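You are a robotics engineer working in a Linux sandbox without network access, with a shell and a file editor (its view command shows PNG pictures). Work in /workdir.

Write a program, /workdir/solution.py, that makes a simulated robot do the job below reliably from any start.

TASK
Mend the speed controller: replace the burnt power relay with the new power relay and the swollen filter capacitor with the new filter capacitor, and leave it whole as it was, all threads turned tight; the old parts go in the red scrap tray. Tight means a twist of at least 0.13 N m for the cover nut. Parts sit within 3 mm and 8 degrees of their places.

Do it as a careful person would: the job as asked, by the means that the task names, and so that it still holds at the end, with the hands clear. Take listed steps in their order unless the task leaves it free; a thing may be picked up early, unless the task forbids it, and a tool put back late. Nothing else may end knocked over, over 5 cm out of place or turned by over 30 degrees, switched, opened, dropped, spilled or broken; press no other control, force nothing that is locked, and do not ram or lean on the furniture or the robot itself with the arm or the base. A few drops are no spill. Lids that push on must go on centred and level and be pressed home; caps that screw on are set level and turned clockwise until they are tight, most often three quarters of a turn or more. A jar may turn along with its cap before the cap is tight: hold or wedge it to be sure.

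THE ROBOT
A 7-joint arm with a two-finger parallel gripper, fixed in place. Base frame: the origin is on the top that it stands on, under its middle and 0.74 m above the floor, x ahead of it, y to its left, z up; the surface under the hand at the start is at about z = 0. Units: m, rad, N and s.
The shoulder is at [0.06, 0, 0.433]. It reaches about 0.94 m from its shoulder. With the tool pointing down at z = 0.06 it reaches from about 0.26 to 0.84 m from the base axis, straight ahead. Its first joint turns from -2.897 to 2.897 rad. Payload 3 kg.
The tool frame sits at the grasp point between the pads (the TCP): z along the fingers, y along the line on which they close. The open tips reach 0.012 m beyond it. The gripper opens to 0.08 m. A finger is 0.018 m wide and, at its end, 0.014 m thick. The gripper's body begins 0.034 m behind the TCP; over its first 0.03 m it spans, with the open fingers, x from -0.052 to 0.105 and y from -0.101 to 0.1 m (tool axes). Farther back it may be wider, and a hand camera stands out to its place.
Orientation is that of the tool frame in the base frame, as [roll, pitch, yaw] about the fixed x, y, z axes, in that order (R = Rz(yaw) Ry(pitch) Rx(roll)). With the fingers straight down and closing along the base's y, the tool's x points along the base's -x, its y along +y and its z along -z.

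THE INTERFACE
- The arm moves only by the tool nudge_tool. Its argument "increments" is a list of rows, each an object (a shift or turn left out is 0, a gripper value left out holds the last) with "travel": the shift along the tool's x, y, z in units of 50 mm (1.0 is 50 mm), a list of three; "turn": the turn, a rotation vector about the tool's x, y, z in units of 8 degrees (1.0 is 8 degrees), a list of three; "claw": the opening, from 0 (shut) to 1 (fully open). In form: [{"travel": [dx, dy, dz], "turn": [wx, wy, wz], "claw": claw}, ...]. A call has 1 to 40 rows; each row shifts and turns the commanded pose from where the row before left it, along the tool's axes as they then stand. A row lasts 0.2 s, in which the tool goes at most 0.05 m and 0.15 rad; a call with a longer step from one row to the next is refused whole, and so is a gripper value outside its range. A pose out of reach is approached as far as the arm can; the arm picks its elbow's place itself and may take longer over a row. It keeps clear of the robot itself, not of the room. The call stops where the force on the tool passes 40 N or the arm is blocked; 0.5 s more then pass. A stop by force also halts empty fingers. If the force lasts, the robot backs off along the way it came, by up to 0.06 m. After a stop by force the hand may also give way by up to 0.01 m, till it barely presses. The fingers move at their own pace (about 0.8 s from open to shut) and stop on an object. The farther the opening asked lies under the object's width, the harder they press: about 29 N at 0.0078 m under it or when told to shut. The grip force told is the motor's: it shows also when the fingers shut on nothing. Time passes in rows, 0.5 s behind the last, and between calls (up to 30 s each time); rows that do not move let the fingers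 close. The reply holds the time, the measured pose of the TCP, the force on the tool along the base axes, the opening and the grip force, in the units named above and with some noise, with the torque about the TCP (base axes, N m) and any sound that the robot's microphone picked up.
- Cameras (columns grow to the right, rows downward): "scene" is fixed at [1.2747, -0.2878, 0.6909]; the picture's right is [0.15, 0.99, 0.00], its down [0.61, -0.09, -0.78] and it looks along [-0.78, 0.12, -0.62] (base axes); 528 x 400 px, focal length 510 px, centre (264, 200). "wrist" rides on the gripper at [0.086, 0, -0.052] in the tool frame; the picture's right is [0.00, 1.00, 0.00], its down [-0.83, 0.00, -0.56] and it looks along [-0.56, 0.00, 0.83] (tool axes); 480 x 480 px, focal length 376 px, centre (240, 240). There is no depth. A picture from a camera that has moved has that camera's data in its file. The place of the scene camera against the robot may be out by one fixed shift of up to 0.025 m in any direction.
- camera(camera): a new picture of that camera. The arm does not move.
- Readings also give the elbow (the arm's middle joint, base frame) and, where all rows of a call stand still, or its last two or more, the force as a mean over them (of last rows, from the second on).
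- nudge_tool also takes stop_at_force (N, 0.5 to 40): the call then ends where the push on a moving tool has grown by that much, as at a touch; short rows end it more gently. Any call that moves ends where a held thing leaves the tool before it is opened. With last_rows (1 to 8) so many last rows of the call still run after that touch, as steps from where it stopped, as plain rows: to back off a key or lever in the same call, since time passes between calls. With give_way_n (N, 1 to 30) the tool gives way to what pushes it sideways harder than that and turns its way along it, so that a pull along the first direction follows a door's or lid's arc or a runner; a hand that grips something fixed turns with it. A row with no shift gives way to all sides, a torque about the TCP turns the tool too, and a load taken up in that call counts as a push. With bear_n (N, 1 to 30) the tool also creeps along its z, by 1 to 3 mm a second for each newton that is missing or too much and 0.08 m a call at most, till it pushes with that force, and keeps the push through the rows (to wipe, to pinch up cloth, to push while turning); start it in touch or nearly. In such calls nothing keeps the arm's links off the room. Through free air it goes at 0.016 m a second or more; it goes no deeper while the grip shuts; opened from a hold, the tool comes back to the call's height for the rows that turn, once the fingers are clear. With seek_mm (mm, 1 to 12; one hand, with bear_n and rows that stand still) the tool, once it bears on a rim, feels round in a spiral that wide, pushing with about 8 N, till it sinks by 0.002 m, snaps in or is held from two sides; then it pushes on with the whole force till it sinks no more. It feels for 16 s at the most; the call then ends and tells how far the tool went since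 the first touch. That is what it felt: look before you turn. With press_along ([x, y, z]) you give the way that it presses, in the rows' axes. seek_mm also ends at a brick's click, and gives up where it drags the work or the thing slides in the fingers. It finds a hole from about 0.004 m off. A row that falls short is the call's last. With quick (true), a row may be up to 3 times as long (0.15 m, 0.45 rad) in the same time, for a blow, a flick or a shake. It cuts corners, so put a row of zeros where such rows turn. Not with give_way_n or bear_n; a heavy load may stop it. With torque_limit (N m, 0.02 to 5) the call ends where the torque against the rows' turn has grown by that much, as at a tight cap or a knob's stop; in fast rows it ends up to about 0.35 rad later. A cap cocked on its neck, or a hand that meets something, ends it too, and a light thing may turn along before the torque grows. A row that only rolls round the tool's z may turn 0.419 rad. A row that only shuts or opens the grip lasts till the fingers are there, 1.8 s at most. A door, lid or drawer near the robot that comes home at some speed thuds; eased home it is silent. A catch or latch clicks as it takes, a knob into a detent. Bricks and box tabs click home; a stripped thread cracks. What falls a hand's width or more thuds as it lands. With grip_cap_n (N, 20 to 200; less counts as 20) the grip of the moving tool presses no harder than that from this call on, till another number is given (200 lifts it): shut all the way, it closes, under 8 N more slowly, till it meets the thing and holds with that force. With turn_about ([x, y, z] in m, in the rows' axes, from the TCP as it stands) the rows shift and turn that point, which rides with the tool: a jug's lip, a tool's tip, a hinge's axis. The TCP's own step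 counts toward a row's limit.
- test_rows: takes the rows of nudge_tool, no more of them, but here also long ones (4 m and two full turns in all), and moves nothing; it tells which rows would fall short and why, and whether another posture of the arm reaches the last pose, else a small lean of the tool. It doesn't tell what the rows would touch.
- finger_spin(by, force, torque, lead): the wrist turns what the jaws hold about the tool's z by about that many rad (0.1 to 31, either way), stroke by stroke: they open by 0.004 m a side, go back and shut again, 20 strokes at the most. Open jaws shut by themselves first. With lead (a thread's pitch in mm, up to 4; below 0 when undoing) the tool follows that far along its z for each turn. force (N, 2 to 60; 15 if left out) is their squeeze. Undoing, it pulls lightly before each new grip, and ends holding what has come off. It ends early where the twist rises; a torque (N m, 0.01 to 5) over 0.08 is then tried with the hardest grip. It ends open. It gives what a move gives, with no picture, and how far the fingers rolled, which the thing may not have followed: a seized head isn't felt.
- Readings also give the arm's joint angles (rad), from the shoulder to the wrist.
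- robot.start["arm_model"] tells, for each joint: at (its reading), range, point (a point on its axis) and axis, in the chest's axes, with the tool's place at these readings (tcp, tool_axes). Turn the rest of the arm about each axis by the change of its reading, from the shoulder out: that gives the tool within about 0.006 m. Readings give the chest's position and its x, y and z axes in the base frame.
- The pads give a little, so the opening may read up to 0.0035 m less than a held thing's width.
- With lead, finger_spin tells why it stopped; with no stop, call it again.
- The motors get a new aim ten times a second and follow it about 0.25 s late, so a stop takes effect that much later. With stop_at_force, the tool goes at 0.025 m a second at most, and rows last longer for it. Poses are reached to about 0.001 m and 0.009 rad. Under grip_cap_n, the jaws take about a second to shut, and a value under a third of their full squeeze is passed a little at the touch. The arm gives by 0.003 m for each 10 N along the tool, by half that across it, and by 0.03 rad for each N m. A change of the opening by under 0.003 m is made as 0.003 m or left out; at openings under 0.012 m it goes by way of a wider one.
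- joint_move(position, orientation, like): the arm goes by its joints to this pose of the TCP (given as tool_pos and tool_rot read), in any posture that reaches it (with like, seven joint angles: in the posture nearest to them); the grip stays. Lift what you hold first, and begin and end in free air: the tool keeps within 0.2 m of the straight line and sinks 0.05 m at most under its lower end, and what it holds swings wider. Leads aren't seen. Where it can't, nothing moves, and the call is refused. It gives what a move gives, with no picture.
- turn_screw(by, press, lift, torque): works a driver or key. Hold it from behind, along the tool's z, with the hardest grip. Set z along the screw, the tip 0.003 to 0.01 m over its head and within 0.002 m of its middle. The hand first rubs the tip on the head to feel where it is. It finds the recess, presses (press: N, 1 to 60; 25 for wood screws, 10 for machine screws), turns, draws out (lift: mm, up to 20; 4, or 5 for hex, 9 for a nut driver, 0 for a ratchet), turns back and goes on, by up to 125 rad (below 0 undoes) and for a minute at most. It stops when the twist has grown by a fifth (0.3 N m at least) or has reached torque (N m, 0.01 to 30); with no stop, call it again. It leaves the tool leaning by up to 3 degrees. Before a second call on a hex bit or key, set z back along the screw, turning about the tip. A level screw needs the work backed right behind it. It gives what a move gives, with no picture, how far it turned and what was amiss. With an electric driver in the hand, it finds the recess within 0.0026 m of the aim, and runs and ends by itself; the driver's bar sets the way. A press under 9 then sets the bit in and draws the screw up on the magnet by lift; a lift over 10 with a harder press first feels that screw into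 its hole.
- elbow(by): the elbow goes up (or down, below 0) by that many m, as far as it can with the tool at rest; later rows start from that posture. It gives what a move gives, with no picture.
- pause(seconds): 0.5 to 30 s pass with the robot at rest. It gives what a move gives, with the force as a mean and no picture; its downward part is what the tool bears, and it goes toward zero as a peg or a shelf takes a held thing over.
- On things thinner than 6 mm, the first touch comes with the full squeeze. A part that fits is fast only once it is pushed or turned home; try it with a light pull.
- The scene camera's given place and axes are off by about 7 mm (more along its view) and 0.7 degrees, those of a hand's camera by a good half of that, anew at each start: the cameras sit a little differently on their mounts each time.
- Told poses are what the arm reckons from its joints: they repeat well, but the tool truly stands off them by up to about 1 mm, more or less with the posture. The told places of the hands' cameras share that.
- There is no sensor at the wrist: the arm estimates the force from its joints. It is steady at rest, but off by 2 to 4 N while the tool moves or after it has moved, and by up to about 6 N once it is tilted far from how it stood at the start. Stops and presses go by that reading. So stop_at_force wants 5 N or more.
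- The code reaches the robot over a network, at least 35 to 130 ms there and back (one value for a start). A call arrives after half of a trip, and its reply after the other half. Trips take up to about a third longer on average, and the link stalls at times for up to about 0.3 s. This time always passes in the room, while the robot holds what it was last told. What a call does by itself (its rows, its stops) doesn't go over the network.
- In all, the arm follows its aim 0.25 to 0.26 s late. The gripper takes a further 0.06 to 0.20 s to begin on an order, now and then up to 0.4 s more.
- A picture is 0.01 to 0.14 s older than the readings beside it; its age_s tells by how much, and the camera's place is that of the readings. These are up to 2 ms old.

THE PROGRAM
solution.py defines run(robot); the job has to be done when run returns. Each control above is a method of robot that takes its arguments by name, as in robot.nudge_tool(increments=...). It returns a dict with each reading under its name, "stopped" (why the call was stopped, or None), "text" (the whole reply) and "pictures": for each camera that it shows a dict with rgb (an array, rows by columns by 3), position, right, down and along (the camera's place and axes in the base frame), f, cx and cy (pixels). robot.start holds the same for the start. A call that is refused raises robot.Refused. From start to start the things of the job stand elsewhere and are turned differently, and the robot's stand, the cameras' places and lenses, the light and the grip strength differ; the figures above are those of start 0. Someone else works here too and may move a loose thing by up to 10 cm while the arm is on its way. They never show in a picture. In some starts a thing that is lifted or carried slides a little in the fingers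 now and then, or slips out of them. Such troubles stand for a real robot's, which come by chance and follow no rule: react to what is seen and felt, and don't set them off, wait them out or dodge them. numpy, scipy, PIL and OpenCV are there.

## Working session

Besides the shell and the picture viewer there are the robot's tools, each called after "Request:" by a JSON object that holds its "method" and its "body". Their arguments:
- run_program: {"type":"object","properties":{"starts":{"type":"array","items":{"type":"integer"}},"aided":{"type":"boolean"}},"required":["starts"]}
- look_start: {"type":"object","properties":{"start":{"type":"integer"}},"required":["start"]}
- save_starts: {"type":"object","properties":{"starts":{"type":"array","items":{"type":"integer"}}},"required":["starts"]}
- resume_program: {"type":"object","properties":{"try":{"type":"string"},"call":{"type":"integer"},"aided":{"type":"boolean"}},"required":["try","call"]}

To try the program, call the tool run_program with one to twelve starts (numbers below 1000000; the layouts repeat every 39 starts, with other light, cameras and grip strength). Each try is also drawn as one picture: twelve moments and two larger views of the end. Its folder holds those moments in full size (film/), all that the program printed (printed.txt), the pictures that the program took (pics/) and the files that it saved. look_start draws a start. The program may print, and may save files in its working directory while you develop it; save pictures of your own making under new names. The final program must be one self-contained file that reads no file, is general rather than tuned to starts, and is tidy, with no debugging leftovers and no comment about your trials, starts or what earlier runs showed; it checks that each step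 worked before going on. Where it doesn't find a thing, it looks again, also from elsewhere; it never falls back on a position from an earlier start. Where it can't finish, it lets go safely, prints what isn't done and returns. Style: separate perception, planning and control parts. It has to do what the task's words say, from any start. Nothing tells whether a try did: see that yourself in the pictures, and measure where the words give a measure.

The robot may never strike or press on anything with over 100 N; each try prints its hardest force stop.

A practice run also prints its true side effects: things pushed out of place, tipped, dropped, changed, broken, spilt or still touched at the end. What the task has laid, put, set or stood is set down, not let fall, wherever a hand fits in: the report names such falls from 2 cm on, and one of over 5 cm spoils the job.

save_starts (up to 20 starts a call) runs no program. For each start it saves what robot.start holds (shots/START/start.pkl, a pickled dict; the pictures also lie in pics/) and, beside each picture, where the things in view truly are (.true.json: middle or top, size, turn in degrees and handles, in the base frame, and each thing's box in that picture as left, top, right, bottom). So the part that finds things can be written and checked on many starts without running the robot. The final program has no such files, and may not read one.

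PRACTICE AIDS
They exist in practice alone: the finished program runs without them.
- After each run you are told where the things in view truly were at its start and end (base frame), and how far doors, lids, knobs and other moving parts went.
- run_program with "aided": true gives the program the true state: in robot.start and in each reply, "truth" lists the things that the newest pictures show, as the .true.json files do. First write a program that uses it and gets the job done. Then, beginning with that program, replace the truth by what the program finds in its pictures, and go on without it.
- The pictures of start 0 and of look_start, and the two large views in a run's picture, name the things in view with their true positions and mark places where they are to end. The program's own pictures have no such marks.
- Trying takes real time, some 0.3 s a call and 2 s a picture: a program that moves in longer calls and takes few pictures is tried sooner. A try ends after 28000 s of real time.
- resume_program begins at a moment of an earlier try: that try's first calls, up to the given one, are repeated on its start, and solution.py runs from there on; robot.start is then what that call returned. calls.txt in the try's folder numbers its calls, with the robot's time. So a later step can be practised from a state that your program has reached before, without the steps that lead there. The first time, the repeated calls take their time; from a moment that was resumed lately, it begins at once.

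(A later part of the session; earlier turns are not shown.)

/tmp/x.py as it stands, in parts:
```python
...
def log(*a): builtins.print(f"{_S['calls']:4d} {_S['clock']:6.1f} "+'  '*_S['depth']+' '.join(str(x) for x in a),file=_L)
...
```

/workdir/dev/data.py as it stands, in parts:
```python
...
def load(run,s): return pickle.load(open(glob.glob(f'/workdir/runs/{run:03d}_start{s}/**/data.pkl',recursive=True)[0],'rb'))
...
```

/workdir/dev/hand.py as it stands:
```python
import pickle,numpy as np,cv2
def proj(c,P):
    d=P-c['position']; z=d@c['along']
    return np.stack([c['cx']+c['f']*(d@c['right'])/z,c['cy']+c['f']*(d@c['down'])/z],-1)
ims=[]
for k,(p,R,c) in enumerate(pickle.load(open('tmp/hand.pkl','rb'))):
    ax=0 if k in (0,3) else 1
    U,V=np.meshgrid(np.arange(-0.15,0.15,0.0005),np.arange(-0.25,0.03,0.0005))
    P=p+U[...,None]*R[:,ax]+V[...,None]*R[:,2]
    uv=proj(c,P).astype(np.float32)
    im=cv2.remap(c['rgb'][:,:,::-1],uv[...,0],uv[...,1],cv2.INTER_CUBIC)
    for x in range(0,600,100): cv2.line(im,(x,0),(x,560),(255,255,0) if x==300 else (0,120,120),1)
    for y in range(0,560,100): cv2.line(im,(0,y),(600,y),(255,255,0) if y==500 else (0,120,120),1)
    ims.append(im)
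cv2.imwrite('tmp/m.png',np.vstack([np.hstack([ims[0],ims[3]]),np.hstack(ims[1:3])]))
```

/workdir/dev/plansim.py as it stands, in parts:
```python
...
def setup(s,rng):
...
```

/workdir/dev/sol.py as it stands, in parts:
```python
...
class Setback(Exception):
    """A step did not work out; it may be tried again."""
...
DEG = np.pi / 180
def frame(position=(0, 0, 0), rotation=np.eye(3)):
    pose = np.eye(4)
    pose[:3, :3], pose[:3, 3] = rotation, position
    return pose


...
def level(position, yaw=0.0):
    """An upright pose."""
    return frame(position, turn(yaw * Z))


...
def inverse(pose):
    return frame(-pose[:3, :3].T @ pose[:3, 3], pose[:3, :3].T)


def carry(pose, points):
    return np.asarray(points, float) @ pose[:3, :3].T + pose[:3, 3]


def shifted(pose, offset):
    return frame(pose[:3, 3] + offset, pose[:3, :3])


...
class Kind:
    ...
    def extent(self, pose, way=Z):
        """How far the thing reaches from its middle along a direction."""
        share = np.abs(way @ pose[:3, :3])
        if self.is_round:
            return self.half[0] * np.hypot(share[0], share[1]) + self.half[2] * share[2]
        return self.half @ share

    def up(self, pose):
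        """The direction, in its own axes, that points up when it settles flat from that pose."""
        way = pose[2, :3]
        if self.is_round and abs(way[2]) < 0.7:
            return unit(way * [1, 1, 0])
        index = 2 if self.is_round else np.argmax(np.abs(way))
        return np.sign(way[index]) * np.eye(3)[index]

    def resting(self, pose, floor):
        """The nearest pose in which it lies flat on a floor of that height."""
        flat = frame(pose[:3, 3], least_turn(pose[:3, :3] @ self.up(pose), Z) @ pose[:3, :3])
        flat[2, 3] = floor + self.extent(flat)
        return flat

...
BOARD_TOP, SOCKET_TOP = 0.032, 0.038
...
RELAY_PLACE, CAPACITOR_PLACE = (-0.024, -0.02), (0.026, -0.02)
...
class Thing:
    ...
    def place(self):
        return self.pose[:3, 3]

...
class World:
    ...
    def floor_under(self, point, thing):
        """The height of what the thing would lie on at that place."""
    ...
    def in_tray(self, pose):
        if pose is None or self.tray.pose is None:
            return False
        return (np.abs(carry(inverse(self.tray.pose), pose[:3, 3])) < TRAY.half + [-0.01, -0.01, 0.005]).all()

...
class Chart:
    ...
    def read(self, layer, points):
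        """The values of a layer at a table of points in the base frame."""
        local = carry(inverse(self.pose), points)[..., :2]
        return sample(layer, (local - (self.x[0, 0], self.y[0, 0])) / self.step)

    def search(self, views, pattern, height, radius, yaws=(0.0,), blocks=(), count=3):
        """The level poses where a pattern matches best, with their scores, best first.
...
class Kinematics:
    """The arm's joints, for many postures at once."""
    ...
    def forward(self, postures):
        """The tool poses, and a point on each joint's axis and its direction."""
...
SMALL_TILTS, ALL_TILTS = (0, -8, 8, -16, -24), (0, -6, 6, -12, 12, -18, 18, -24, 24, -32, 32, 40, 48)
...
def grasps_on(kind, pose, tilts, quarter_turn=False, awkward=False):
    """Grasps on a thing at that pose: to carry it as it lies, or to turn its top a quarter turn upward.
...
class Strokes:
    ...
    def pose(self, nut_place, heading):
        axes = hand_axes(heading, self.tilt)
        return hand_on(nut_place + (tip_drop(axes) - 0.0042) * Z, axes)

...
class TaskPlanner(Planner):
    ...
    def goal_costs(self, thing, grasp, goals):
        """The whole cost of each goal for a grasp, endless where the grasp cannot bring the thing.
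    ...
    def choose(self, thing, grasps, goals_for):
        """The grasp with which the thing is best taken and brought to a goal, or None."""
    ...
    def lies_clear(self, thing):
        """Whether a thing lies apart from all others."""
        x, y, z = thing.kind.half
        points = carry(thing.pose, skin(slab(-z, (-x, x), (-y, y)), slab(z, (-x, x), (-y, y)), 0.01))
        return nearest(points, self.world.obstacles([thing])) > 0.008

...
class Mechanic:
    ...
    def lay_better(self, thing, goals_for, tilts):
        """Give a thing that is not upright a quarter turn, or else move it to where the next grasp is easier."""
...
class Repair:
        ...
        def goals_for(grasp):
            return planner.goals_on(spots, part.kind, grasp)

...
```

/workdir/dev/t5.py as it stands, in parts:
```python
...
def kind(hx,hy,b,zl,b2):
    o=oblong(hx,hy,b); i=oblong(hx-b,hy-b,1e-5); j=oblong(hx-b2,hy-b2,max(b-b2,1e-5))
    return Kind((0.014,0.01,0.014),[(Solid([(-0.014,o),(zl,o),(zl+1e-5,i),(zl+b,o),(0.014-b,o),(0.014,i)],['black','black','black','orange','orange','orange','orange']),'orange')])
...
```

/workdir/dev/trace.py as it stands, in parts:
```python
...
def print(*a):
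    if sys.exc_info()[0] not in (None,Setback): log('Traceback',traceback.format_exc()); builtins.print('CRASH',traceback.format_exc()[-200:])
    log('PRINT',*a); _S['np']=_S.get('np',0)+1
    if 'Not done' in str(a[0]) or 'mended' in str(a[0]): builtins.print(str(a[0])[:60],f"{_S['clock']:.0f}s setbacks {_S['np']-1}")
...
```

View /workdir/tmp/m1.png

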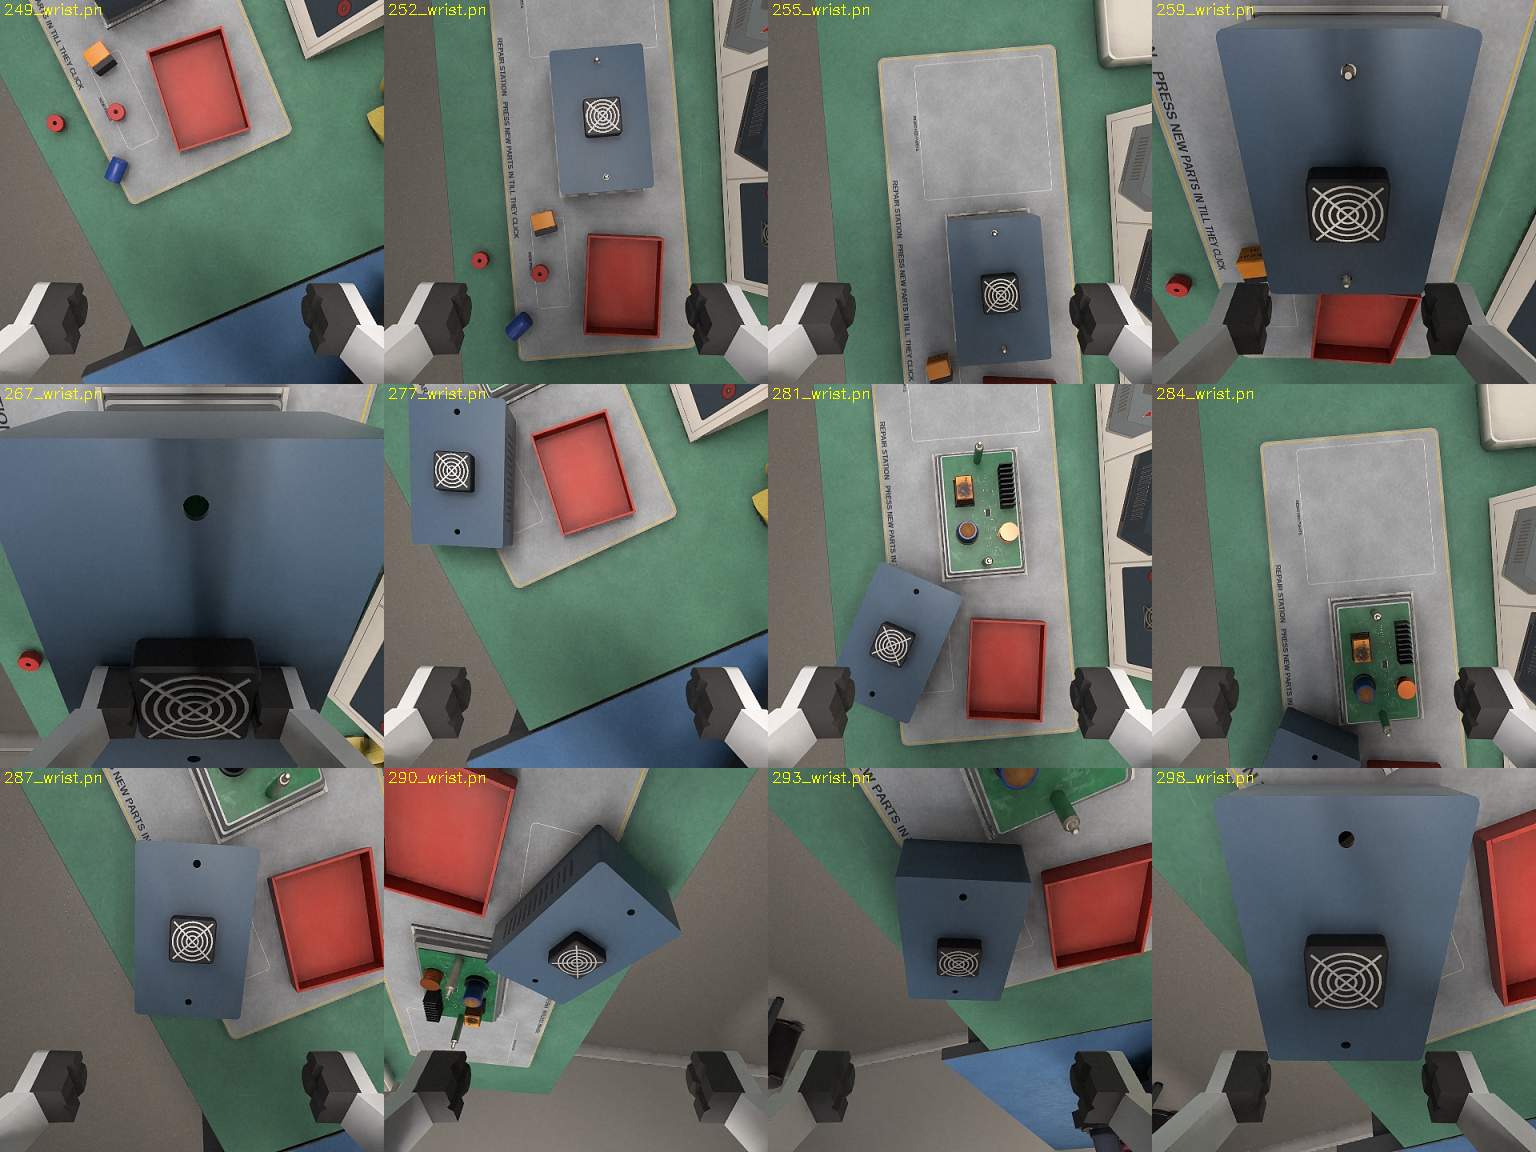

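```bash
cd /workdir && ls runs | cut -d_ -f1 | sort | uniq -c | tr '\n' ' '; echo; grep -h -B3 -A8 "slipped" runs/037_start*/log.txt | cut -c1-260 | head -60
```

```text
      1 002       1 004       1 005       1 006       1 007       1 008       1 009       1 010       1 011       1 012       1 013       1 014       1 015       1 016       1 017       2 018      12 019       2 020      12 021      12 022       1 023       1 024       1 025      12 026      12 027      11 028       1 029       1 030       1 031      12 032       1 033      12 034       1 035       1 036      12 037      12 038      11 039 
 284  472.9           measure_load [-0.3  0.6  7.9] pitch-41.9 m0.85 new relay [-39.  -89.   53.6] up92 yaw-18 err[-0.7 -1.4  0.6] t90
 284  472.9         put_down
 286  478.9           ! joint_move the held thing left the tool; the commanded pose is now the measured o   F [0.2, -1.1, -0.7] z 0.0805 o 0.0
 287  479.9   PRINT fit the new relay: the new relay slipped out of the fingers
 287  479.9   let_go
 290  484.0   plug_in new relay
 290  484.0     take_upright new relay
 300  493.9       take_stock cover [-209.4   -0.6   36. ] up0 yaw70 err[-0.7  1.5  0. ] t0 | scrap tray [189.8  36.4  19. ] up0 yaw0 err[ 0. -0. -0.] t0 | first nut [  -0.1 -169.7    6.5] up0 yaw30 err[-0.3 -0.6 -0.5] t0 | second nut [  80.3 -169.7    6.5] up0
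 300  493.9       inspect new relay
 309  510.0         = new relay [-105.   -80.1   18. ] up90 yaw-145 err[0.2 1.4 0. ] t90
 309  510.0       lay_better new relay
 309  510.0         pick new relay
--
 537  826.3         grip o0.0207 f38.4 tilt-0 askew0 planned[ 0.3 -0.2 10.9]
 540  828.9         measure_load [-0.5  0.6 11.5] pitch0.0 m0.54 new capacitor [178.  -93.2  56.9] up0 yaw-180 err[ 0.3  0.6 -0.1] t0
 541  830.5     ! joint_move the held thing left the tool; the commanded pose is now the measured o   F [1.5, -0.5, -1.4] z 0.0696 o 0.0
 542  831.5   PRINT fit the new capacitor: the new capacitor slipped out of the fingers
 542  831.5   let_go
 545  835.6   plug_in new capacitor
 545  835.6     take_upright new capacitor
 555  845.0       take_stock cover [-209.4   -0.6   36. ] up0 yaw70 err[-0.7  1.5  0. ] t0 | scrap tray [189.8  36.4  19. ] up0 yaw0 err[ 0. -0. -0.] t0 | first nut [  -0.1 -169.7    6.5] up0 yaw30 err[-0.3 -0.6 -0.5] t0 | second nut [  80.3 -169.7    6.5] up0
 555  845.0       inspect new capacitor
 564  859.3         = new capacitor [177.7 -93.7  23. ] up0 yaw-180 err[-0.4  1.  -0. ] t0
 564  859.3       worn False
 564  859.3       pick new capacitor
```

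```bash
cd /workdir && python3 - <<'EOF'
import sys,pickle; sys.path.insert(0,'dev')
from sol import *
np.set_printoptions(precision=4,suppress=True,linewidth=200)
st=pickle.load(open('shots/1/start.pkl','rb')); k=Kinematics(st)
print(st['arm_model']['range']); print(k.points); print(k.axes); print(k.tool)
for q4 in (0.3,0.4,0.467,0.55,0.6,0.65,0.72,0.8):
    q=np.array([[0,1.0,0,q4,0,0.0,0]]); p,j,a=k.forward(q); print(q4,np.linalg.norm(j[0,4]-j[0,1]), np.linalg.norm(j[0,5]-j[0,1]))
for q6 in np.arange(-2.5,2.1,0.4):
    q=np.array([[0,1.0,0,0.72,0,q6,0]]); p,j,a=k.forward(q); print(round(q6,2),np.linalg.norm(p[0,:3,3]-j[0,1]).round(4),p[0,:3,2],p[0,:3,3])
EOF
grep -rn "STRAIGHTEST\|0\.72" dev/e*.py dev/t*.py dev/lib.py dev/hand.py | head; grep -h "SHORT" runs/0*/log.txt | cut -c1-260 | head -10
```

```text
[[-2.86234, 2.86234], [-1.72788, 1.72788], [-2.86234, 2.86234], [0.10472, 3.03687], [-2.86234, 2.86234], [-0.57596, 3.12414], [-3.64774, 2.07694]]
[[ 0.06    0.0001  0.4331]
 [ 0.06    0.0001  0.4331]
 [ 0.0601 -0.0002  0.7491]
 [ 0.0902 -0.077   0.7491]
 [ 0.1955 -0.3464  0.4834]
 [ 0.1955 -0.3464  0.4834]
 [ 0.2277 -0.4284  0.3764]]
[[ 0.      0.      1.    ]
 [ 0.9193  0.3937  0.    ]
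 [ 0.0004 -0.0009  1.    ]
 [ 0.9313  0.3643  0.    ]
 [ 0.2106 -0.5384 -0.816 ]
 [ 0.9313  0.3644 -0.0001]
 [ 0.     -0.0003 -1.    ]]
[[-1.     -0.0012  0.      0.2277]
 [-0.0012  1.     -0.0003 -0.4284]
 [ 0.     -0.0003 -1.      0.2764]
 [ 0.      0.      0.      1.    ]]
0.3 0.7169948740724572 0.7169948740724572
0.4 0.7190744584686108 0.7190744584686108
0.467 0.7194709343907127 0.7194709343907127
0.55 0.7188520134578453 0.7188520134578453
0.6 0.7178866171159194 0.7178866171159194
0.65 0.7164763900340734 0.7164763900340734
0.72 0.713756531910832 0.713756531910832
0.8 0.7095871878725641 0.7095871878725641
-2.5 0.5376 [-0.7032 -0.0002  0.711 ] [0.5544 0.0004 0.6442]
-2.1 0.6144 [-0.3709 -0.      0.9287] [0.604  0.0004 0.7185]
-1.7 0.7034 [0.0201 0.0001 0.9998] [0.6787 0.0005 0.7677]
-1.3 0.7889 [0.4078 0.0002 0.9131] [0.7666 0.0005 0.7839]
-0.9 0.8603 [0.7312 0.0003 0.6822] [0.8539 0.0005 0.7645]
-0.5 0.9107 [0.9391 0.0004 0.3436] [0.9268 0.0005 0.7127]
-0.1 0.9361 [ 0.9988  0.0004 -0.0492] [0.9737 0.0006 0.6367]
0.3 0.9344 [ 0.9008  0.0003 -0.4343] [0.9873 0.0005 0.5483]
0.7 0.9059 [ 0.6605  0.0001 -0.7508] [0.9654 0.0005 0.4616]
1.1 0.8526 [ 0.316  -0.     -0.9488] [0.9115 0.0005 0.3903]
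1.5 0.779 [-0.0784 -0.0002 -0.9969] [0.8341 0.0005 0.3456]
1.9 0.6924 [-0.4604 -0.0003 -0.8877] [0.7454 0.0004 0.3346]
```

```bash
cd /workdir && nproc && cat > dev/movesim.py <<'EOF'
# displace a new part by up to 10 cm and see whether the planner gets it to its socket
import sys; sys.path.insert(0,'/workdir/dev')
from plansim import *
def one(s):
    rng=np.random.default_rng(s); w,pl=setup(s%39,rng)
    w.cover.fitted=False; w.cover.pose=w.bench@level((0.4,0.0,0.028),np.pi/2)
    for n,y in zip(w.nuts,(0.3,0.35)): n.fitted=False; n.pose=w.bench@frame((y,0.13,0.0065))
    which=rng.integers(2); new,old,place=((w.new_relay,w.old_relay,RELAY_PLACE),(w.new_capacitor,w.old_capacitor,CAPACITOR_PLACE))[which]
    old.fitted=False; old.pose=w.tray.pose@frame((0.03,0,0.007)); p0=new.pose
    for _ in range(100):
        a=rng.uniform(0,2*np.pi); r=rng.uniform(0.06,0.1); p=shifted(p0,(r*np.cos(a),r*np.sin(a),0)); l=carry(inverse(w.bench),p[:3,3])
        new.pose=new.kind.resting(p,w.floor_under(p[:3,3],new))
        if l[1]>-0.195 and pl.lies_clear(new) and not w.in_tray(new.pose) and new.place[2]<0.03: break
    start=new.pose.copy(); out=[]
    class M(Mechanic):
        def __init__(s): s.planner,s.world=pl,w
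        def transfer(s,thing,grasps,goals_for):
            g=pl.choose(thing,grasps,goals_for)
            if not g: out.append('x'); return False
            G=goals_for(g); goal=G[np.argmin(pl.goal_costs(thing,g,G))][0]; out.append(f'a{g.askew/DEG:.0f}' if g.askew else 'o')
            thing.pose=thing.kind.resting(goal,goal[2,3]-thing.kind.extent(goal)); return True
        def draw_near(s,thing,*a):
            d=pl.drag(thing) if hasattr(pl,'drag') else None
            if d is None: raise Setback('no drag')
            out.append('D'); p=shifted(thing.pose,d[1]); thing.pose=thing.kind.resting(p,w.floor_under(p[:3,3],thing))
    m=M(); pose=w.bench@frame((*place,BOARD_TOP+new.kind.half[2])); G=[(pose@level((0,0,0),y*DEG),0) for y in (range(0,360,20) if new.kind.is_round else [0])]
    try:
        for i in range(6):
            if new.upright and m.transfer(new,grasps_on(new.kind,new.pose,SMALL_TILTS),lambda g:G): break
            m.lay_better(new,lambda g:G,SMALL_TILTS)
        else: raise Setback('never')
    except Setback as e: out.append(f'FAIL {e}')
    return f"{s} L{s%39} {new.name} {(carry(inverse(w.bench),start[:3,3])*1000).round()} d{np.linalg.norm(start[:3,3]-pl.kinematics.points[1]):.3f} "+' '.join(out)
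if __name__=='__main__':
    from multiprocessing import Pool
    with Pool(2) as p:
        for r in p.imap(one,map(int,sys.argv[1:])): print(r,flush=True)
EOF
export OMP_NUM_THREADS=1 OPENBLAS_NUM_THREADS=1; time timeout 560 python3 dev/movesim.py $(seq 0 389) > tmp/move0.txt; wc -l tmp/move0.txt; grep FAIL tmp/move0.txt; sort -t'd' -k2 tmp/move0.txt | awk '{for(i=1;i<=NF;i++) if($i ~ /^d0\./) print $i, $0}' | sort -r | head -20 | cut -d' ' -f2-
```

```text
2
263 tmp/move0.txt
74 L35 new relay [-190.   51.   18.] d0.961 x x x FAIL the hand finds no way to move the new relay
152 L35 new relay [-197.   26.   18.] d0.971 x x x FAIL the hand finds no way to move the new relay
191 L35 new relay [-200.    0.   18.] d0.978 x x x FAIL the hand finds no way to move the new relay
196 L1 new relay [ -55. -173.   10.] d0.954 x x x FAIL the hand finds no way to move the new relay
214 L19 new relay [-232.   35.   18.] d0.958 x x x FAIL the hand finds no way to move the new relay
253 L19 new relay [-231.   14.   18.] d0.955 x x x FAIL the hand finds no way to move the new relay
191 L35 new relay [-200.    0.   18.] d0.978 x x x FAIL the hand finds no way to move the new relay
152 L35 new relay [-197.   26.   18.] d0.971 x x x FAIL the hand finds no way to move the new relay
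74 L35 new relay [-190.   51.   18.] d0.961 x x x FAIL the hand finds no way to move the new relay
214 L19 new relay [-232.   35.   18.] d0.958 x x x FAIL the hand finds no way to move the new relay
253 L19 new relay [-231.   14.   18.] d0.955 x x x FAIL the hand finds no way to move the new relay
196 L1 new relay [ -55. -173.   10.] d0.954 x x x FAIL the hand finds no way to move the new relay
97 L19 new relay [-231.  -40.   18.] d0.948 x x a-28 o o
221 L26 new relay [-211.   -3.   18.] d0.947 x x o o o
174 L18 new relay [ -47. -170.   10.] d0.946 x x o o o
257 L23 new relay [ -27. -175.   10.] d0.932 o o
175 L19 new relay [-205.   10.   18.] d0.931 x x a-28 o o
147 L30 new relay [-139. -141.   10.] d0.931 x x a14 o o
40 L1 new relay [ -24. -167.   10.] d0.927 x x o o o
103 L25 new relay [-200.   42.   18.] d0.927 x x o o o
179 L23 new relay [ -17. -176.   10.] d0.925 o o
241 L7 new relay [ -69. -176.   10.] d0.920 o o
182 L26 new relay [-186.   49.   18.] d0.916 o o
54 L15 new relay [-205.  -74.   18.] d0.912 x o o o
234 L0 new relay [-175.   17.   18.] d0.912 o o
200 L5 new relay [-134. -112.   18.] d0.908 x o o o
real	9m20.015s
user	0m0.719s
sys	0m0.069s
```

```bash
cd /workdir && python3 - <<'EOF'
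import re,glob,numpy as np
rows=[]
for f in sorted(glob.glob('runs/0*/log.txt')):
    L=open(f).read().split('\n')
    for i,l in enumerate(L):
        m=re.search(r'INJECT ([a-z ]+) \[(.*?)\]',l)
        if not m: continue
        name=m.group(1); p=np.array(m.group(2).split(),float); q=None
        for k in L[i+1:i+60]:
            mm=re.search(name+r' \[([^\]]*?)\] up(\d+)',k) if 'take_stock' in k or ' = ' in k else None
            if mm: q=np.array(mm.group(1).split(),float); up=mm.group(2); break
        rows.append((name.split()[-1],f.split('/')[1],p,q,up))
for r in sorted(rows,key=lambda r:(r[0],r[2][2])):
    print(r[0],r[1],r[2].round(),'LOST' if r[3] is None else f'{np.linalg.norm((r[3]-r[2])[:2]):.0f}mm z{r[3][2]:.0f} up{r[4]}')
EOF
for r in 26 27 28 32 34 37; do python3 dev/slides.py $r 2>/dev/null | grep -o "OUT[^|]*"; done | sort | awk '{printf "%s; ", $0}'
```

```text
capacitor 028_start40 [ 243. -154.   49.] 72mm z11 up90
capacitor 028_start45 [164. -76.  52.] 1mm z19 up90
capacitor 028_start65 [238. -84.  53.] 2mm z19 up90
capacitor 028_start54 [181. -93.  53.] 1mm z19 up90
capacitor 028_start40 [240. -91.  54.] 1mm z19 up90
capacitor 027_start37 [222. -61.  55.] 24mm z19 up90
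capacitor 027_start4 [197. -90.  58.] 3mm z23 up0
capacitor 028_start46 [227.  -1.  62.] 0mm z27 up0
capacitor 027_start37 [139. -89.  64.] 3mm z19 up90
capacitor 028_start54 [111. -64.  72.] 0mm z23 up0
capacitor 028_start54 [112. -65.  73.] 2mm z23 up0
capacitor 027_start33 [200. -90.  75.] 3mm z22 up7
capacitor 027_start32 [ 25. -20.  93.] 2mm z47 up0
capacitor 027_start4 [ 39. -22.  98.] 14mm z47 up180
capacitor 028_start46 [228.  -2. 100.] 3mm z27 up0
capacitor 028_start40 [ 26. -20. 106.] 0mm z47 up0
capacitor 027_start36 [ 26. -20. 107.] LOST
capacitor 027_start4 [ 24. -20. 107.] 91mm z19 up90
capacitor 027_start32 [ 26. -19. 107.] 1mm z47 up0
capacitor 027_start4 [ 25. -22. 107.] 14mm z46 up88
capacitor 027_start2 [204.  66. 110.] 3mm z27 up11
capacitor 027_start34 [189.  56. 136.] 0mm z28 up8
capacitor 028_start42 [ 68.  -9. 136.] 187mm z11 up90
cover 028_start44 [ 291. -130.   66.] 7mm z44 up16
cover 027_start37 [-160.    8.   85.] 2mm z36 up0
cover 027_start38 [-160.   18.   85.] 1mm z36 up0
cover 027_start15 [ 93. -50.  88.] 17mm z62 up37
cover 027_start37 [-161.   10.   93.] 2mm z36 up0
cover 028_start50 [-161.   20.  100.] 2mm z36 up0
cover 028_start44 [ 89. -75. 116.] 1mm z47 up13
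cover 027_start35 [ 19. -12. 118.] 6mm z57 up7
cover 027_start38 [-161.   19.  120.] 1mm z36 up0
cover 027_start4 [112.  52. 416.] 30mm z58 up15
nut 027_start34 [ 139. -170.   46.] 1mm z6 up0
nut 027_start32 [260. -71.  52.] 1mm z14 up0
nut 028_start44 [140. -90.  53.] 1mm z14 up0
nut 027_start2 [183. -86.  53.] 1mm z19 up90
nut 027_start2 [217. -90.  54.] 1mm z19 up90
nut 028_start44 [  39. -170.   61.] 1mm z6 up0
nut 028_start39 [140. -91.  66.] 1mm z14 up0
nut 028_start54 [  52. -131.   68.] 1mm z15 up1
nut 028_start47 [143. -69.  76.] 3mm z14 up0
nut 027_start33 [136. -87.  77.] 1mm z14 up0
nut 028_start54 [ -41. -171.   78.] 0mm z6 up0
nut 028_start65 [  97. -167.   90.] 2mm z6 up0
nut 027_start9 [ 72. -79.  96.] 3mm z14 up0
nut 028_start42 [178. -90. 101.] 46mm z14 up0
nut 028_start42 [ 70. -83. 101.] 15mm z19 up90
nut 027_start2 [ 89. -21. 104.] 16mm z14 up180
nut 027_start35 [108. -43. 108.] 3mm z14 up0
nut 027_start15 [-56. -30. 110.] 1mm z82 up0
nut 027_start31 [139. -66. 115.] 1mm z14 up0
nut 027_start37 [ -20. -170.  115.] 1mm z6 up0
nut 027_start35 [ 70. -11. 136.] 2mm z82 up0
nut 028_start50 [ 66.  -9. 142.] 3mm z82 up0
nut 028_start39 [ 64.  -0. 145.] 1mm z86 up3
nut 028_start40 [-63.  -0. 147.] 1mm z82 up0
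nut 027_start35 [-65.  -0. 148.] 104mm z14 up180
nut 027_start32 [ 63.   1. 148.] 2mm z87 up2
nut 028_start39 [ 64.  -1. 148.] 2mm z82 up0
nut 027_start2 [139. -53. 285.] 41mm z19 up90
relay 027_start36 [109. -88.  50.] 1mm z18 up96
relay 027_start35 [178. -84.  50.] 13mm z18 up90
relay 027_start36 [ 93. -99.  51.] 4mm z18 up90
relay 027_start34 [117. -82.  53.] 1mm z18 up90
relay 028_start44 [-69. -99.  54.] 0mm z18 up90
relay 027_start31 [ 157. -202.   55.] 221mm z46 up90
relay 027_start31 [ 156. -157.   56.] 3mm z16 up87
relay 027_start35 [ 179. -170.   57.] 3mm z10 up90
relay 028_start54 [-133.  -35.   65.] 2mm z18 up90
relay 027_start34 [120. -90.  66.] 27mm z18 up90
relay 028_start45 [109. -63.  67.] 2mm z18 up90
relay 028_start46 [ 94. -95.  67.] 8mm z18 up90
relay 027_start38 [138. -91.  67.] 5mm z21 up89
relay 028_start46 [100. -90.  67.] 0mm z18 up90
relay 028_start47 [ 99. -90.  68.] 0mm z18 up90
relay 028_start69 [ 67. -88.  69.] 11mm z22 up180
relay 028_start69 [ 22. -74.  72.] 34mm z22 up180
relay 028_start44 [120. -90.  73.] 28mm z18 up90
relay 027_start34 [120. -91.  80.] 28mm z18 up90
relay 027_start33 [ 82. -90.  83.] 1mm z18 up90
relay 028_start50 [ 17. -49.  88.] 76mm z18 up90
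relay 028_start46 [-22. -19.  90.] 4mm z42 up90
relay 027_start33 [ 88. -91.  93.] 28mm z18 up90
relay 028_start42 [-25. -20.  96.] 3mm z52 up92
relay 028_start42 [-24. -20. 106.] 3mm z49 up96
relay 028_start45 [-24. -21. 106.] 3mm z50 up91
relay 027_start32 [-24. -20. 106.] 3mm z51 up89
relay 027_start38 [-25. -21. 106.] 5mm z52 up92
relay 028_start42 [-23. -19. 106.] 2mm z50 up1
relay 028_start50 [-26. -20. 107.] 5mm z46 up90
relay 028_start46 [ 81. -25. 107.] 117mm z22 up90
relay 027_start34 [169.   2. 136.] 5mm z26 up89
relay 027_start32 [144.  30. 136.] 142mm z22 up180
OUT burnt relay nudge_tool z0.0594 2s ; OUT burnt relay nudge_tool z0.1455 4s; OUT cover joint_move z0.1233 6s ; OUT cover joint_move z0.1425 4s; OUT cover joint_move z0.1475 5s; OUT cover nudge_tool z0.0859 2s ; OUT cover nudge_tool z0.0905 2s ; OUT cover nudge_tool z0.1673 3s ; OUT new capacitor joint_move z0.0613 6s; OUT new capacitor joint_move z0.0696 4s; OUT new capacitor nudge_tool z0.0608 9s; OUT new capacitor nudge_tool z0.1045 2s ; OUT new relay joint_move z0.0588 5s ; OUT new relay joint_move z0.0805 9s ; OUT new relay joint_move z0.0841 4s ; OUT new relay joint_move z0.0842 4s ; OUT new relay nudge_tool z0.0516 7s; OUT new relay nudge_tool z0.062 9s ; OUT new relay nudge_tool z0.0649 10s ; OUT new relay nudge_tool z0.0778 7s ; OUT second nut joint_move z0.0937 4s ; OUT second nut joint_move z0.1025 7s; OUT second nut joint_move z0.1201 8s ; OUT second nut joint_move z0.163 11s; OUT second nut nudge_tool z0.1217 2s ; OUT second nut nudge_tool z0.1263 2s ; OUT second nut nudge_tool z0.1379 2s ; OUT second nut nudge_tool z0.1533 3s; OUT? burnt relay 4s ; OUT? burnt relay 8s ; OUT? cover 11s; OUT? cover 12s; OUT? cover 7s; OUT? cover 8s ; OUT? first nut 12s; OUT? first nut 12s; OUT? first nut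 5s ; OUT? first nut 5s ; OUT? first nut 6s ; OUT? first nut 8s ; OUT? first nut 8s ; OUT? first nut 9s; OUT? new capacitor 12s ; OUT? new capacitor 7s; OUT? new capacitor 8s ; OUT? new relay 10s ; OUT? new relay 11s; OUT? new relay 11s; OUT? new relay 7s; OUT? new relay 7s; OUT? new relay 7s; OUT? new relay 7s ; OUT? new relay 9s; OUT? second nut 10s ; OUT? second nut 4s; OUT? second nut 7s; OUT? second nut 7s ; OUT? second nut 8s; OUT? second nut 9s; OUT? swollen capacitor 10s ; OUT? swollen capacitor 11s; 
```

```bash
cd /workdir && sed -n 1,115p src/22_find.py; sed -n 1,12p src/20_see.py; sed -n 232,275p src/20_see.py; cat dev/ed.py
```

```text
def bench_chart(bench, step):
    return Chart(bench, (-0.46, 0.5), (-0.25, 0.3), step)


def map_table(views, bench):
    """A chart of the bench, where the green table lies bare on it, and the leaflet's pose or None."""
    chart = bench_chart(bench, 0.003)
    shares, told = chart.lay_out(views, "green", 0.0)
    bare, seen = shares.max(axis=0), told.max(axis=0)
    along, across = np.meshgrid(np.linspace(-0.18, 0.18, 60), np.linspace(-0.012, 0.012, 8))
    strip = np.dstack([along, across, 0 * along])
    best, leaflet = 0.3, None
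    for y, yaw in itertools.product(np.arange(0.12, 0.27, 0.003), np.arange(-20, 21) * DEG):
        foot = bench @ level((0, y, 0), yaw)
        points = carry(foot, strip)
        green, known = chart.read(bare, points), chart.read(seen, points).min(axis=0) > 0.9
        contrast = (green[:4].mean(axis=0) - green[4:].mean(axis=0)) @ known / max(known.sum(), 25)
        if contrast > best:
            best, leaflet = contrast, foot @ frame(rotation=turn(-LEAFLET_LEAN * X))
    return chart, bare, leaflet


def measure(thing, study, start, world):
    """Fit a loose thing, flat on its floor unless the pictures say otherwise."""
    free = study.fit(start, ANY_WAY, (0.007, 0.004, 0.002, 0.001))
    flat = thing.kind.resting(free, world.floor_of(free, thing))
    distance, angle = gap(free, flat)
    if distance > 0.003 or angle > 6 * DEG:
        return free
    flat = study.fit(flat, ON_THE_LEVEL, (0.002, 0.001))
    return free if study.matched(free) > study.matched(flat) + 0.2 else flat


def study_of(thing, point, views, world):
    seeing = [view for view in views if (np.abs(view.project(point) - view.centre) < view.centre + 20).all()]
    return Study(seeing, thing.kind, point, world.obstacles(but=[thing]))


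def landing(eye, point, thing, world):
    """Where on the line of sight through a point the middle of a small thing would lie on its floor."""
    for height in np.arange(0.1, 0, -0.002):
        spot = eye + (point - eye) * (height - eye[2]) / (point[2] - eye[2])
        if abs(height - world.floor_under(spot, thing) - thing.kind.half[2]) < 0.002:
            break
    return spot


def guesses_for(thing, views, world, near):
    """For each place where a small thing may be, the poses in which it may lie there."""
    kind, blocks = thing.kind, world.obstacles(but=[thing])
    if near is None:
        chart, height = bench_chart(world.bench, 0.003), 0.025
    else:
        chart, height = Chart(level((*near[:2], 0)), (-0.05, 0.05), (-0.05, 0.05), 0.002), near[2]
    peaks = [(score, view, pose[:3, 3]) for view in views
             for score, pose in chart.search([view], spot_pattern(kind), height, 0.03, blocks=blocks, count=4)]
    spots = []
    for score, view, point in sorted(peaks, key=lambda peak: -peak[0]):
        spot = landing(view.eye, point, thing, world)
        if score > 0.1 and all(np.linalg.norm(spot - other) > 0.012 for other in spots):
            spots.append(spot)
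    return [[kind.resting(frame(spot, rest), floor) for rest in kind.rests()]
            for spot in spots[:5] for floor in world.floors_near(spot, thing)]


def small_sightings(thing, views, world, near):
    """Fits of a small thing, each with its study."""
    for starts in guesses_for(thing, views, world, near):
        study = study_of(thing, starts[0][:3, 3], views, world)
        rough = [study.fit(start, ON_THE_LEVEL, (0.008, 0.004)) for start in starts]
        for start in sorted(rough, key=lambda pose: -study.likeness(pose)[0])[:6]:
            yield study, measure(thing, study, start, world)


def large_sightings(thing, views, world):
    """The best fits of the cover or the tray, each with its study. The cover may lean on something."""
    kind = thing.kind
    peaks = bench_chart(world.bench, 0.004).search(
        views, cover_pattern if kind is COVER else tray_pattern, JIG_TOP + 2 * kind.half[2], 0.12, HALF_TURN,
        world.obstacles(but=[thing]), count=2)
    guesses = [kind.resting(pose, world.floor_under(pose[:3, 3], thing)) for score, pose in peaks if score > 0.3]
    for guess in guesses + ([] if thing.pose is None else [thing.pose]):
        study = study_of(thing, guess[:3, 3], views, world)
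        poses = [measure(thing, study, guess, world)]
        if kind is COVER and guess is not thing.pose and study.matched(poses[0]) < 0.8:
            leans = np.vstack([(0, 0), circle(0.25, 4), circle(0.55, 8)])
            for lean, yaw in itertools.product(leans, (0, -0.3, 0.3)):
                start = nudged(guess, np.r_[0, 0, 0.025, lean, yaw])
                poses.append(measure(thing, study, study.fit(start, TUMBLED, (0.03, 0.03, 0.02, 0.015, 0.01)), world))
        best = max(poses, key=study.matched)
        if study.matched(best) > 0.5:
            yield study, best


def look_for(thing, views, world, near=None):
    """The pose of a loose thing in these views, or None; with `near`, a small one only round that point.

    Of poses that look alike, those count for less in which it does not touch its floor.
    """
    if not views:
        return None
    best, found = -np.inf, None
    large = thing.kind in (COVER, TRAY)
    for study, pose in large_sightings(thing, views, world) if large else small_sightings(thing, views, world, near):
        likeness, showing = study.likeness(pose)
        floating = abs(pose[2, 3] - thing.kind.extent(pose) - world.floor_of(pose, thing))
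        worth = likeness + 0.3 * study.matched(pose) - 0.15 * ramp(floating, 0.002, 0.005)
        if likeness > 0.5 and showing > 0.4 and worth > best:
            best, found = worth, pose
    return found


def has_gone(thing, views, world):
    """Whether the views show the thing's place, but not the thing in it."""
    study = study_of(thing, thing.place, views, world)
# ------------------------------------------------------------------------------------------------
# Perception
# ------------------------------------------------------------------------------------------------

def ramp(value, start, end):
    return np.clip((value - start) / (end - start), 0, 1)


def sample(image, pixels):
    """The image between its pixels, at a table of places."""
    pixels = pixels.astype(np.float32)
    return cv2.remap(image, pixels[..., 0], pixels[..., 1], cv2.INTER_LINEAR, borderValue=0)


class Chart:
    """A level grid on which pictures are laid out as if seen from straight above."""

    def __init__(self, pose, x_range, y_range, step):
        self.pose, self.step = pose, step
        self.x, self.y = np.meshgrid(np.arange(*x_range, step), np.arange(*y_range, step))
        self.points = carry(pose, np.dstack([self.x, self.y, np.zeros_like(self.x)]))

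    def lay_out(self, views, colour, height, blocks=()):
        """The colour's share at that height in each view, and where each view tells it."""
        pixels = [view.project(self.points + height * Z) for view in views]
        told = np.array([sample(view.clear(blocks, colour), each) for view, each in zip(views, pixels)])
        return np.array([sample(view.tint(colour), each) for view, each in zip(views, pixels)]) * told, told

    def read(self, layer, points):
        """The values of a layer at a table of points in the base frame."""
        local = carry(inverse(self.pose), points)[..., :2]
        return sample(layer, (local - (self.x[0, 0], self.y[0, 0])) / self.step)

    def search(self, views, pattern, height, radius, yaws=(0.0,), blocks=(), count=3):
        """The level poses where a pattern matches best, with their scores, best first.

        The pattern gives, for arrays of x and y, a list of (colour, weight, region).
        """
        span = np.arange(-int(radius / self.step), int(radius / self.step) + 1) * self.step
        x, y = np.meshgrid(span, span)
        layers, scores = {}, []
        for yaw in yaws:
            score = 0
            for colour, weight, region in pattern(x * np.cos(yaw) + y * np.sin(yaw), y * np.cos(yaw) - x * np.sin(yaw)):
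                if colour not in layers:
                    shares, told = self.lay_out(views, colour, height, blocks)
                    layers[colour] = shares.sum(axis=0) / np.maximum(told.sum(axis=0), 1)
                score = score + weight * cv2.filter2D(layers[colour], -1, np.float32(region / region.sum()))
            scores.append(score)
        best, which = np.max(scores, axis=0), np.argmax(scores, axis=0)
        peaks = []
        for _ in range(count):
            cell = np.unravel_index(np.argmax(best), best.shape)
            peaks.append((best[cell], level(self.points[cell] + height * Z, yaw_of(self.pose) + yaws[which[cell]])))
            best[np.hypot(self.x - self.x[cell], self.y - self.y[cell]) < 0.8 * radius] = -9
        return peaks
def sub(p,a,b,n=1):
    p='/workdir/'+p; s=open(p).read(); assert a in s,(p,a); open(p,'w').write(s.replace(a,b) if n==0 else s.replace(a,b,n))
def between(p,a,b,new):
    p='/workdir/'+p; s=open(p).read(); i=s.index(a); j=s.index(b,i) if b else len(s); open(p,'w').write(s[:i]+new+s[j:])
```

```bash
cd /workdir && sed -n 208,339p src/44_skills.py; python3 - <<'EOF'
import pickle,glob,cv2,numpy as np
ims=[]
for d in sorted(glob.glob('runs/037_start*')):
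    f=sorted(glob.glob(d+'/state*.pkl'),key=lambda f:int(f.split('state')[-1][:-4]))[2]
    st=pickle.load(open(f,'rb')); b=st['w']['bare_table']; ims.append(cv2.copyMakeBorder((np.clip(b,0,1)*255).astype(np.uint8),3,3,3,3,cv2.BORDER_CONSTANT,value=128))
print(b.shape)
cv2.imwrite('tmp/bare.png',np.vstack([np.hstack(ims[i:i+3]) for i in range(0,12,3)]))
EOF
```

```text
        self.hand.release()
        cover.pose, cover.fitted = seat, True
        self.hand.rise()

    # The nuts

    def pull(self):
        """Pull lightly at a nut; tell whether it comes along."""
        start, before = self.arm.aim, self.arm.pose[2, 3]
        self.arm.glide(shifted(start, 0.0028 * Z), rest=1)
        free = self.arm.pose[2, 3] - before > 0.0016
        if free:
            free = self.arm.glide(shifted(start, 0.008 * Z), 0.008, stop_at_force=6)
        if not free:
            self.arm.glide(start)
        return free

    def stroke(self, strokes, place, start, angle):
        """Open the jaws round the nut, go to the start heading, grip and turn by the angle."""
        heading = np.arctan2(-self.arm.aim[0, 1], self.arm.aim[1, 1])
        back = (start - strokes.low) - ((heading - strokes.low + 1) % (2 * np.pi) - 1)
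        done = self.arm.follow(strokes.arc(self.arm.aim, place, back), claw=self.NUT_OPENING)
        self.arm.trust_readings(0.5)
        pose = strokes.pose(place, start)
        done = done and self.arm.glide(pose)
        done = done and self.arm.follow(strokes.arc(pose, place, angle), claw=0.0)
        if not done:
            raise Setback(f"the hand was stopped at the nut ({self.arm.stopped})")
        if abs(self.arm.opening - 0.021) > 0.003:
            raise Setback("the jaws missed the nut")

    def measure_nut(self, nut, strokes, headings):
        """Measure a nut on its stud, from above it at these headings."""
        self.arm.claw(self.NUT_OPENING)
        found = self.scout.measure_fixture(
            NUT, nut.pose, [shifted(strokes.pose(nut.place, heading), HOVER * Z) for heading in headings], [nut])
        if found is None:
            nut.lose()
            raise Setback(f"the {nut.name} is not on its stud")
        nut.pose = found

    def come_to_nut(self, nut, undoing):
        """Bring the open jaws round a nut on its stud; give the strokes for it."""
        strokes = self.planner.strokes(nut, nut.place)
        headings = (strokes.high, strokes.low) if undoing else (strokes.low, strokes.high)
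        self.measure_nut(nut, strokes, headings)
        pose = strokes.pose(nut.place, headings[1])
        self.hand.move(shifted(pose, HOVER * Z))
        if self.hand.lower(pose) > 0.002:
            raise Setback(f"something is in the way to the {nut.name}")
        return strokes

    def unscrew(self, nut):
        """Undo a nut and lift it off its stud."""
        strokes = self.come_to_nut(nut, undoing=True)
        for _ in range(int(self.MOST_TURNING / strokes.span) + 1):
            self.stroke(strokes, nut.place, strokes.low, strokes.span)
            in_hand = inverse(self.arm.pose) @ nut.pose
            nut.pose = shifted(nut.pose, THREAD_PITCH * strokes.span / (2 * np.pi) * Z)
            if nut.place[2] > NUT_SEAT + 0.003 and self.pull():
                self.hand.hold(nut, Grasp(in_hand, 2 * NUT.half[0], Z), in_hand)
                self.hand.rise(0.025)
                self.scout.measure_load()
                return
        raise Setback(f"the {nut.name} does not come off")

    def start_nut(self, nut):
        """Fetch a nut, set it on a stud and turn it until the thread has caught; give the strokes."""
        tip = self.world.free_stud()
        strokes = self.planner.strokes(nut, tip[:3, 3])
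        on_tip = (NUT_ON_TIP - STUD_TOP) * Z

        def seats(grasp):
            yaw = strokes.high - np.arctan2(-grasp.in_hand[1, 0], grasp.in_hand[1, 1])
            return [(level(tip[:3, 3] + on_tip, yaw), 0)]

        self.take_upright(nut, seats, [strokes.tilt / DEG])
        grasp = self.hand.grasp
        seat = self.goal_for_load(seats, HOVER)
        hover = shifted(grasp.tool(seat), HOVER * Z)
        found = self.scout.measure_fixture(STUD, tip, [strokes.arc(hover, tip[:3, 3], -strokes.span)[-1], hover])
        if found is None:
            raise Setback("a stud does not show")
        seat[:2, 3] = found[:2, 3]
        if not self.hangs_well(seat):
            raise Setback(f"the {nut.name} has slid in the fingers")
        self.hand.move(shifted(grasp.tool(seat), HOVER * Z))
        self.hand.lower(shifted(grasp.tool(seat), 0.005 * Z))
        self.hand.steady(shifted(grasp.tool(seat), 0.005 * Z))
        if self.hand.lower(shifted(self.arm.aim, -0.005 * Z), beyond=0.003) > 0.003:
            raise Setback(f"the {nut.name} does not sit on its stud")
        pressed = shifted(self.arm.aim, (self.arm.pose[2, 3] - self.arm.aim[2, 3] - 0.001) * Z)
        self.arm.glide(pressed)
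        self.arm.follow(strokes.arc(self.arm.aim, seat[:3, 3], -strokes.span))
        self.hand.check_load()
        nut.pose, nut.in_hand, nut.fitted = seat, None, True
        return strokes

    def creep(self, strokes, place, steps):
        """Turn clockwise in small steps; give for each the twist that the wrist's lag stands for."""
        lags = []
        for _ in range(steps):
            self.arm.follow(strokes.arc(self.arm.aim, place, -0.025))
            lags.append(turn_vector(self.arm.pose[:3, :3] @ self.arm.aim[:3, :3].T)[2])
        return np.array(lags) / self.arm.GIVE

    def resisting_twist(self, strokes, place):
        """The twist that a nut withstands. It comes in waves as the pads slip over the nut's ribs."""
        self.stroke(strokes, place, strokes.high, -0.25)
        loaded = np.convolve(self.creep(strokes, place, 24), np.ones(6) / 6, "valid").max()
        self.arm.follow(strokes.arc(self.arm.aim, place, 0.6), claw=self.NUT_OPENING)
        self.arm.follow(strokes.arc(self.arm.aim, place, -0.15))
        return loaded - self.creep(strokes, place, 12).mean()

    def tighten(self, nut, strokes):
        """Turn a nut until the fingers slip on it; make sure of the twist and that it is down on the cover."""
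        for turned in np.arange(strokes.span, self.MOST_TURNING, strokes.span):
            self.stroke(strokes, nut.place, strokes.high, -strokes.span)
            drop = min(THREAD_PITCH * strokes.span / (2 * np.pi), max(0.0, nut.place[2] - NUT_SEAT))
            nut.pose = shifted(nut.pose, -drop * Z)
            tight = turned >= self.THREAD_TURNING and self.resisting_twist(strokes, nut.place) > self.TIGHT_TWIST
            if tight:
                break
        self.hand.rise()
        self.measure_nut(nut, strokes, (strokes.high, strokes.low))
        if nut.place[2] > NUT_SEAT + 0.003:
            self.unscrew(nut)
            raise Setback(f"the {nut.name} has not gone down its thread")
        if not tight:
            raise Setback(f"the {nut.name} does not come tight")


(184, 320)
```

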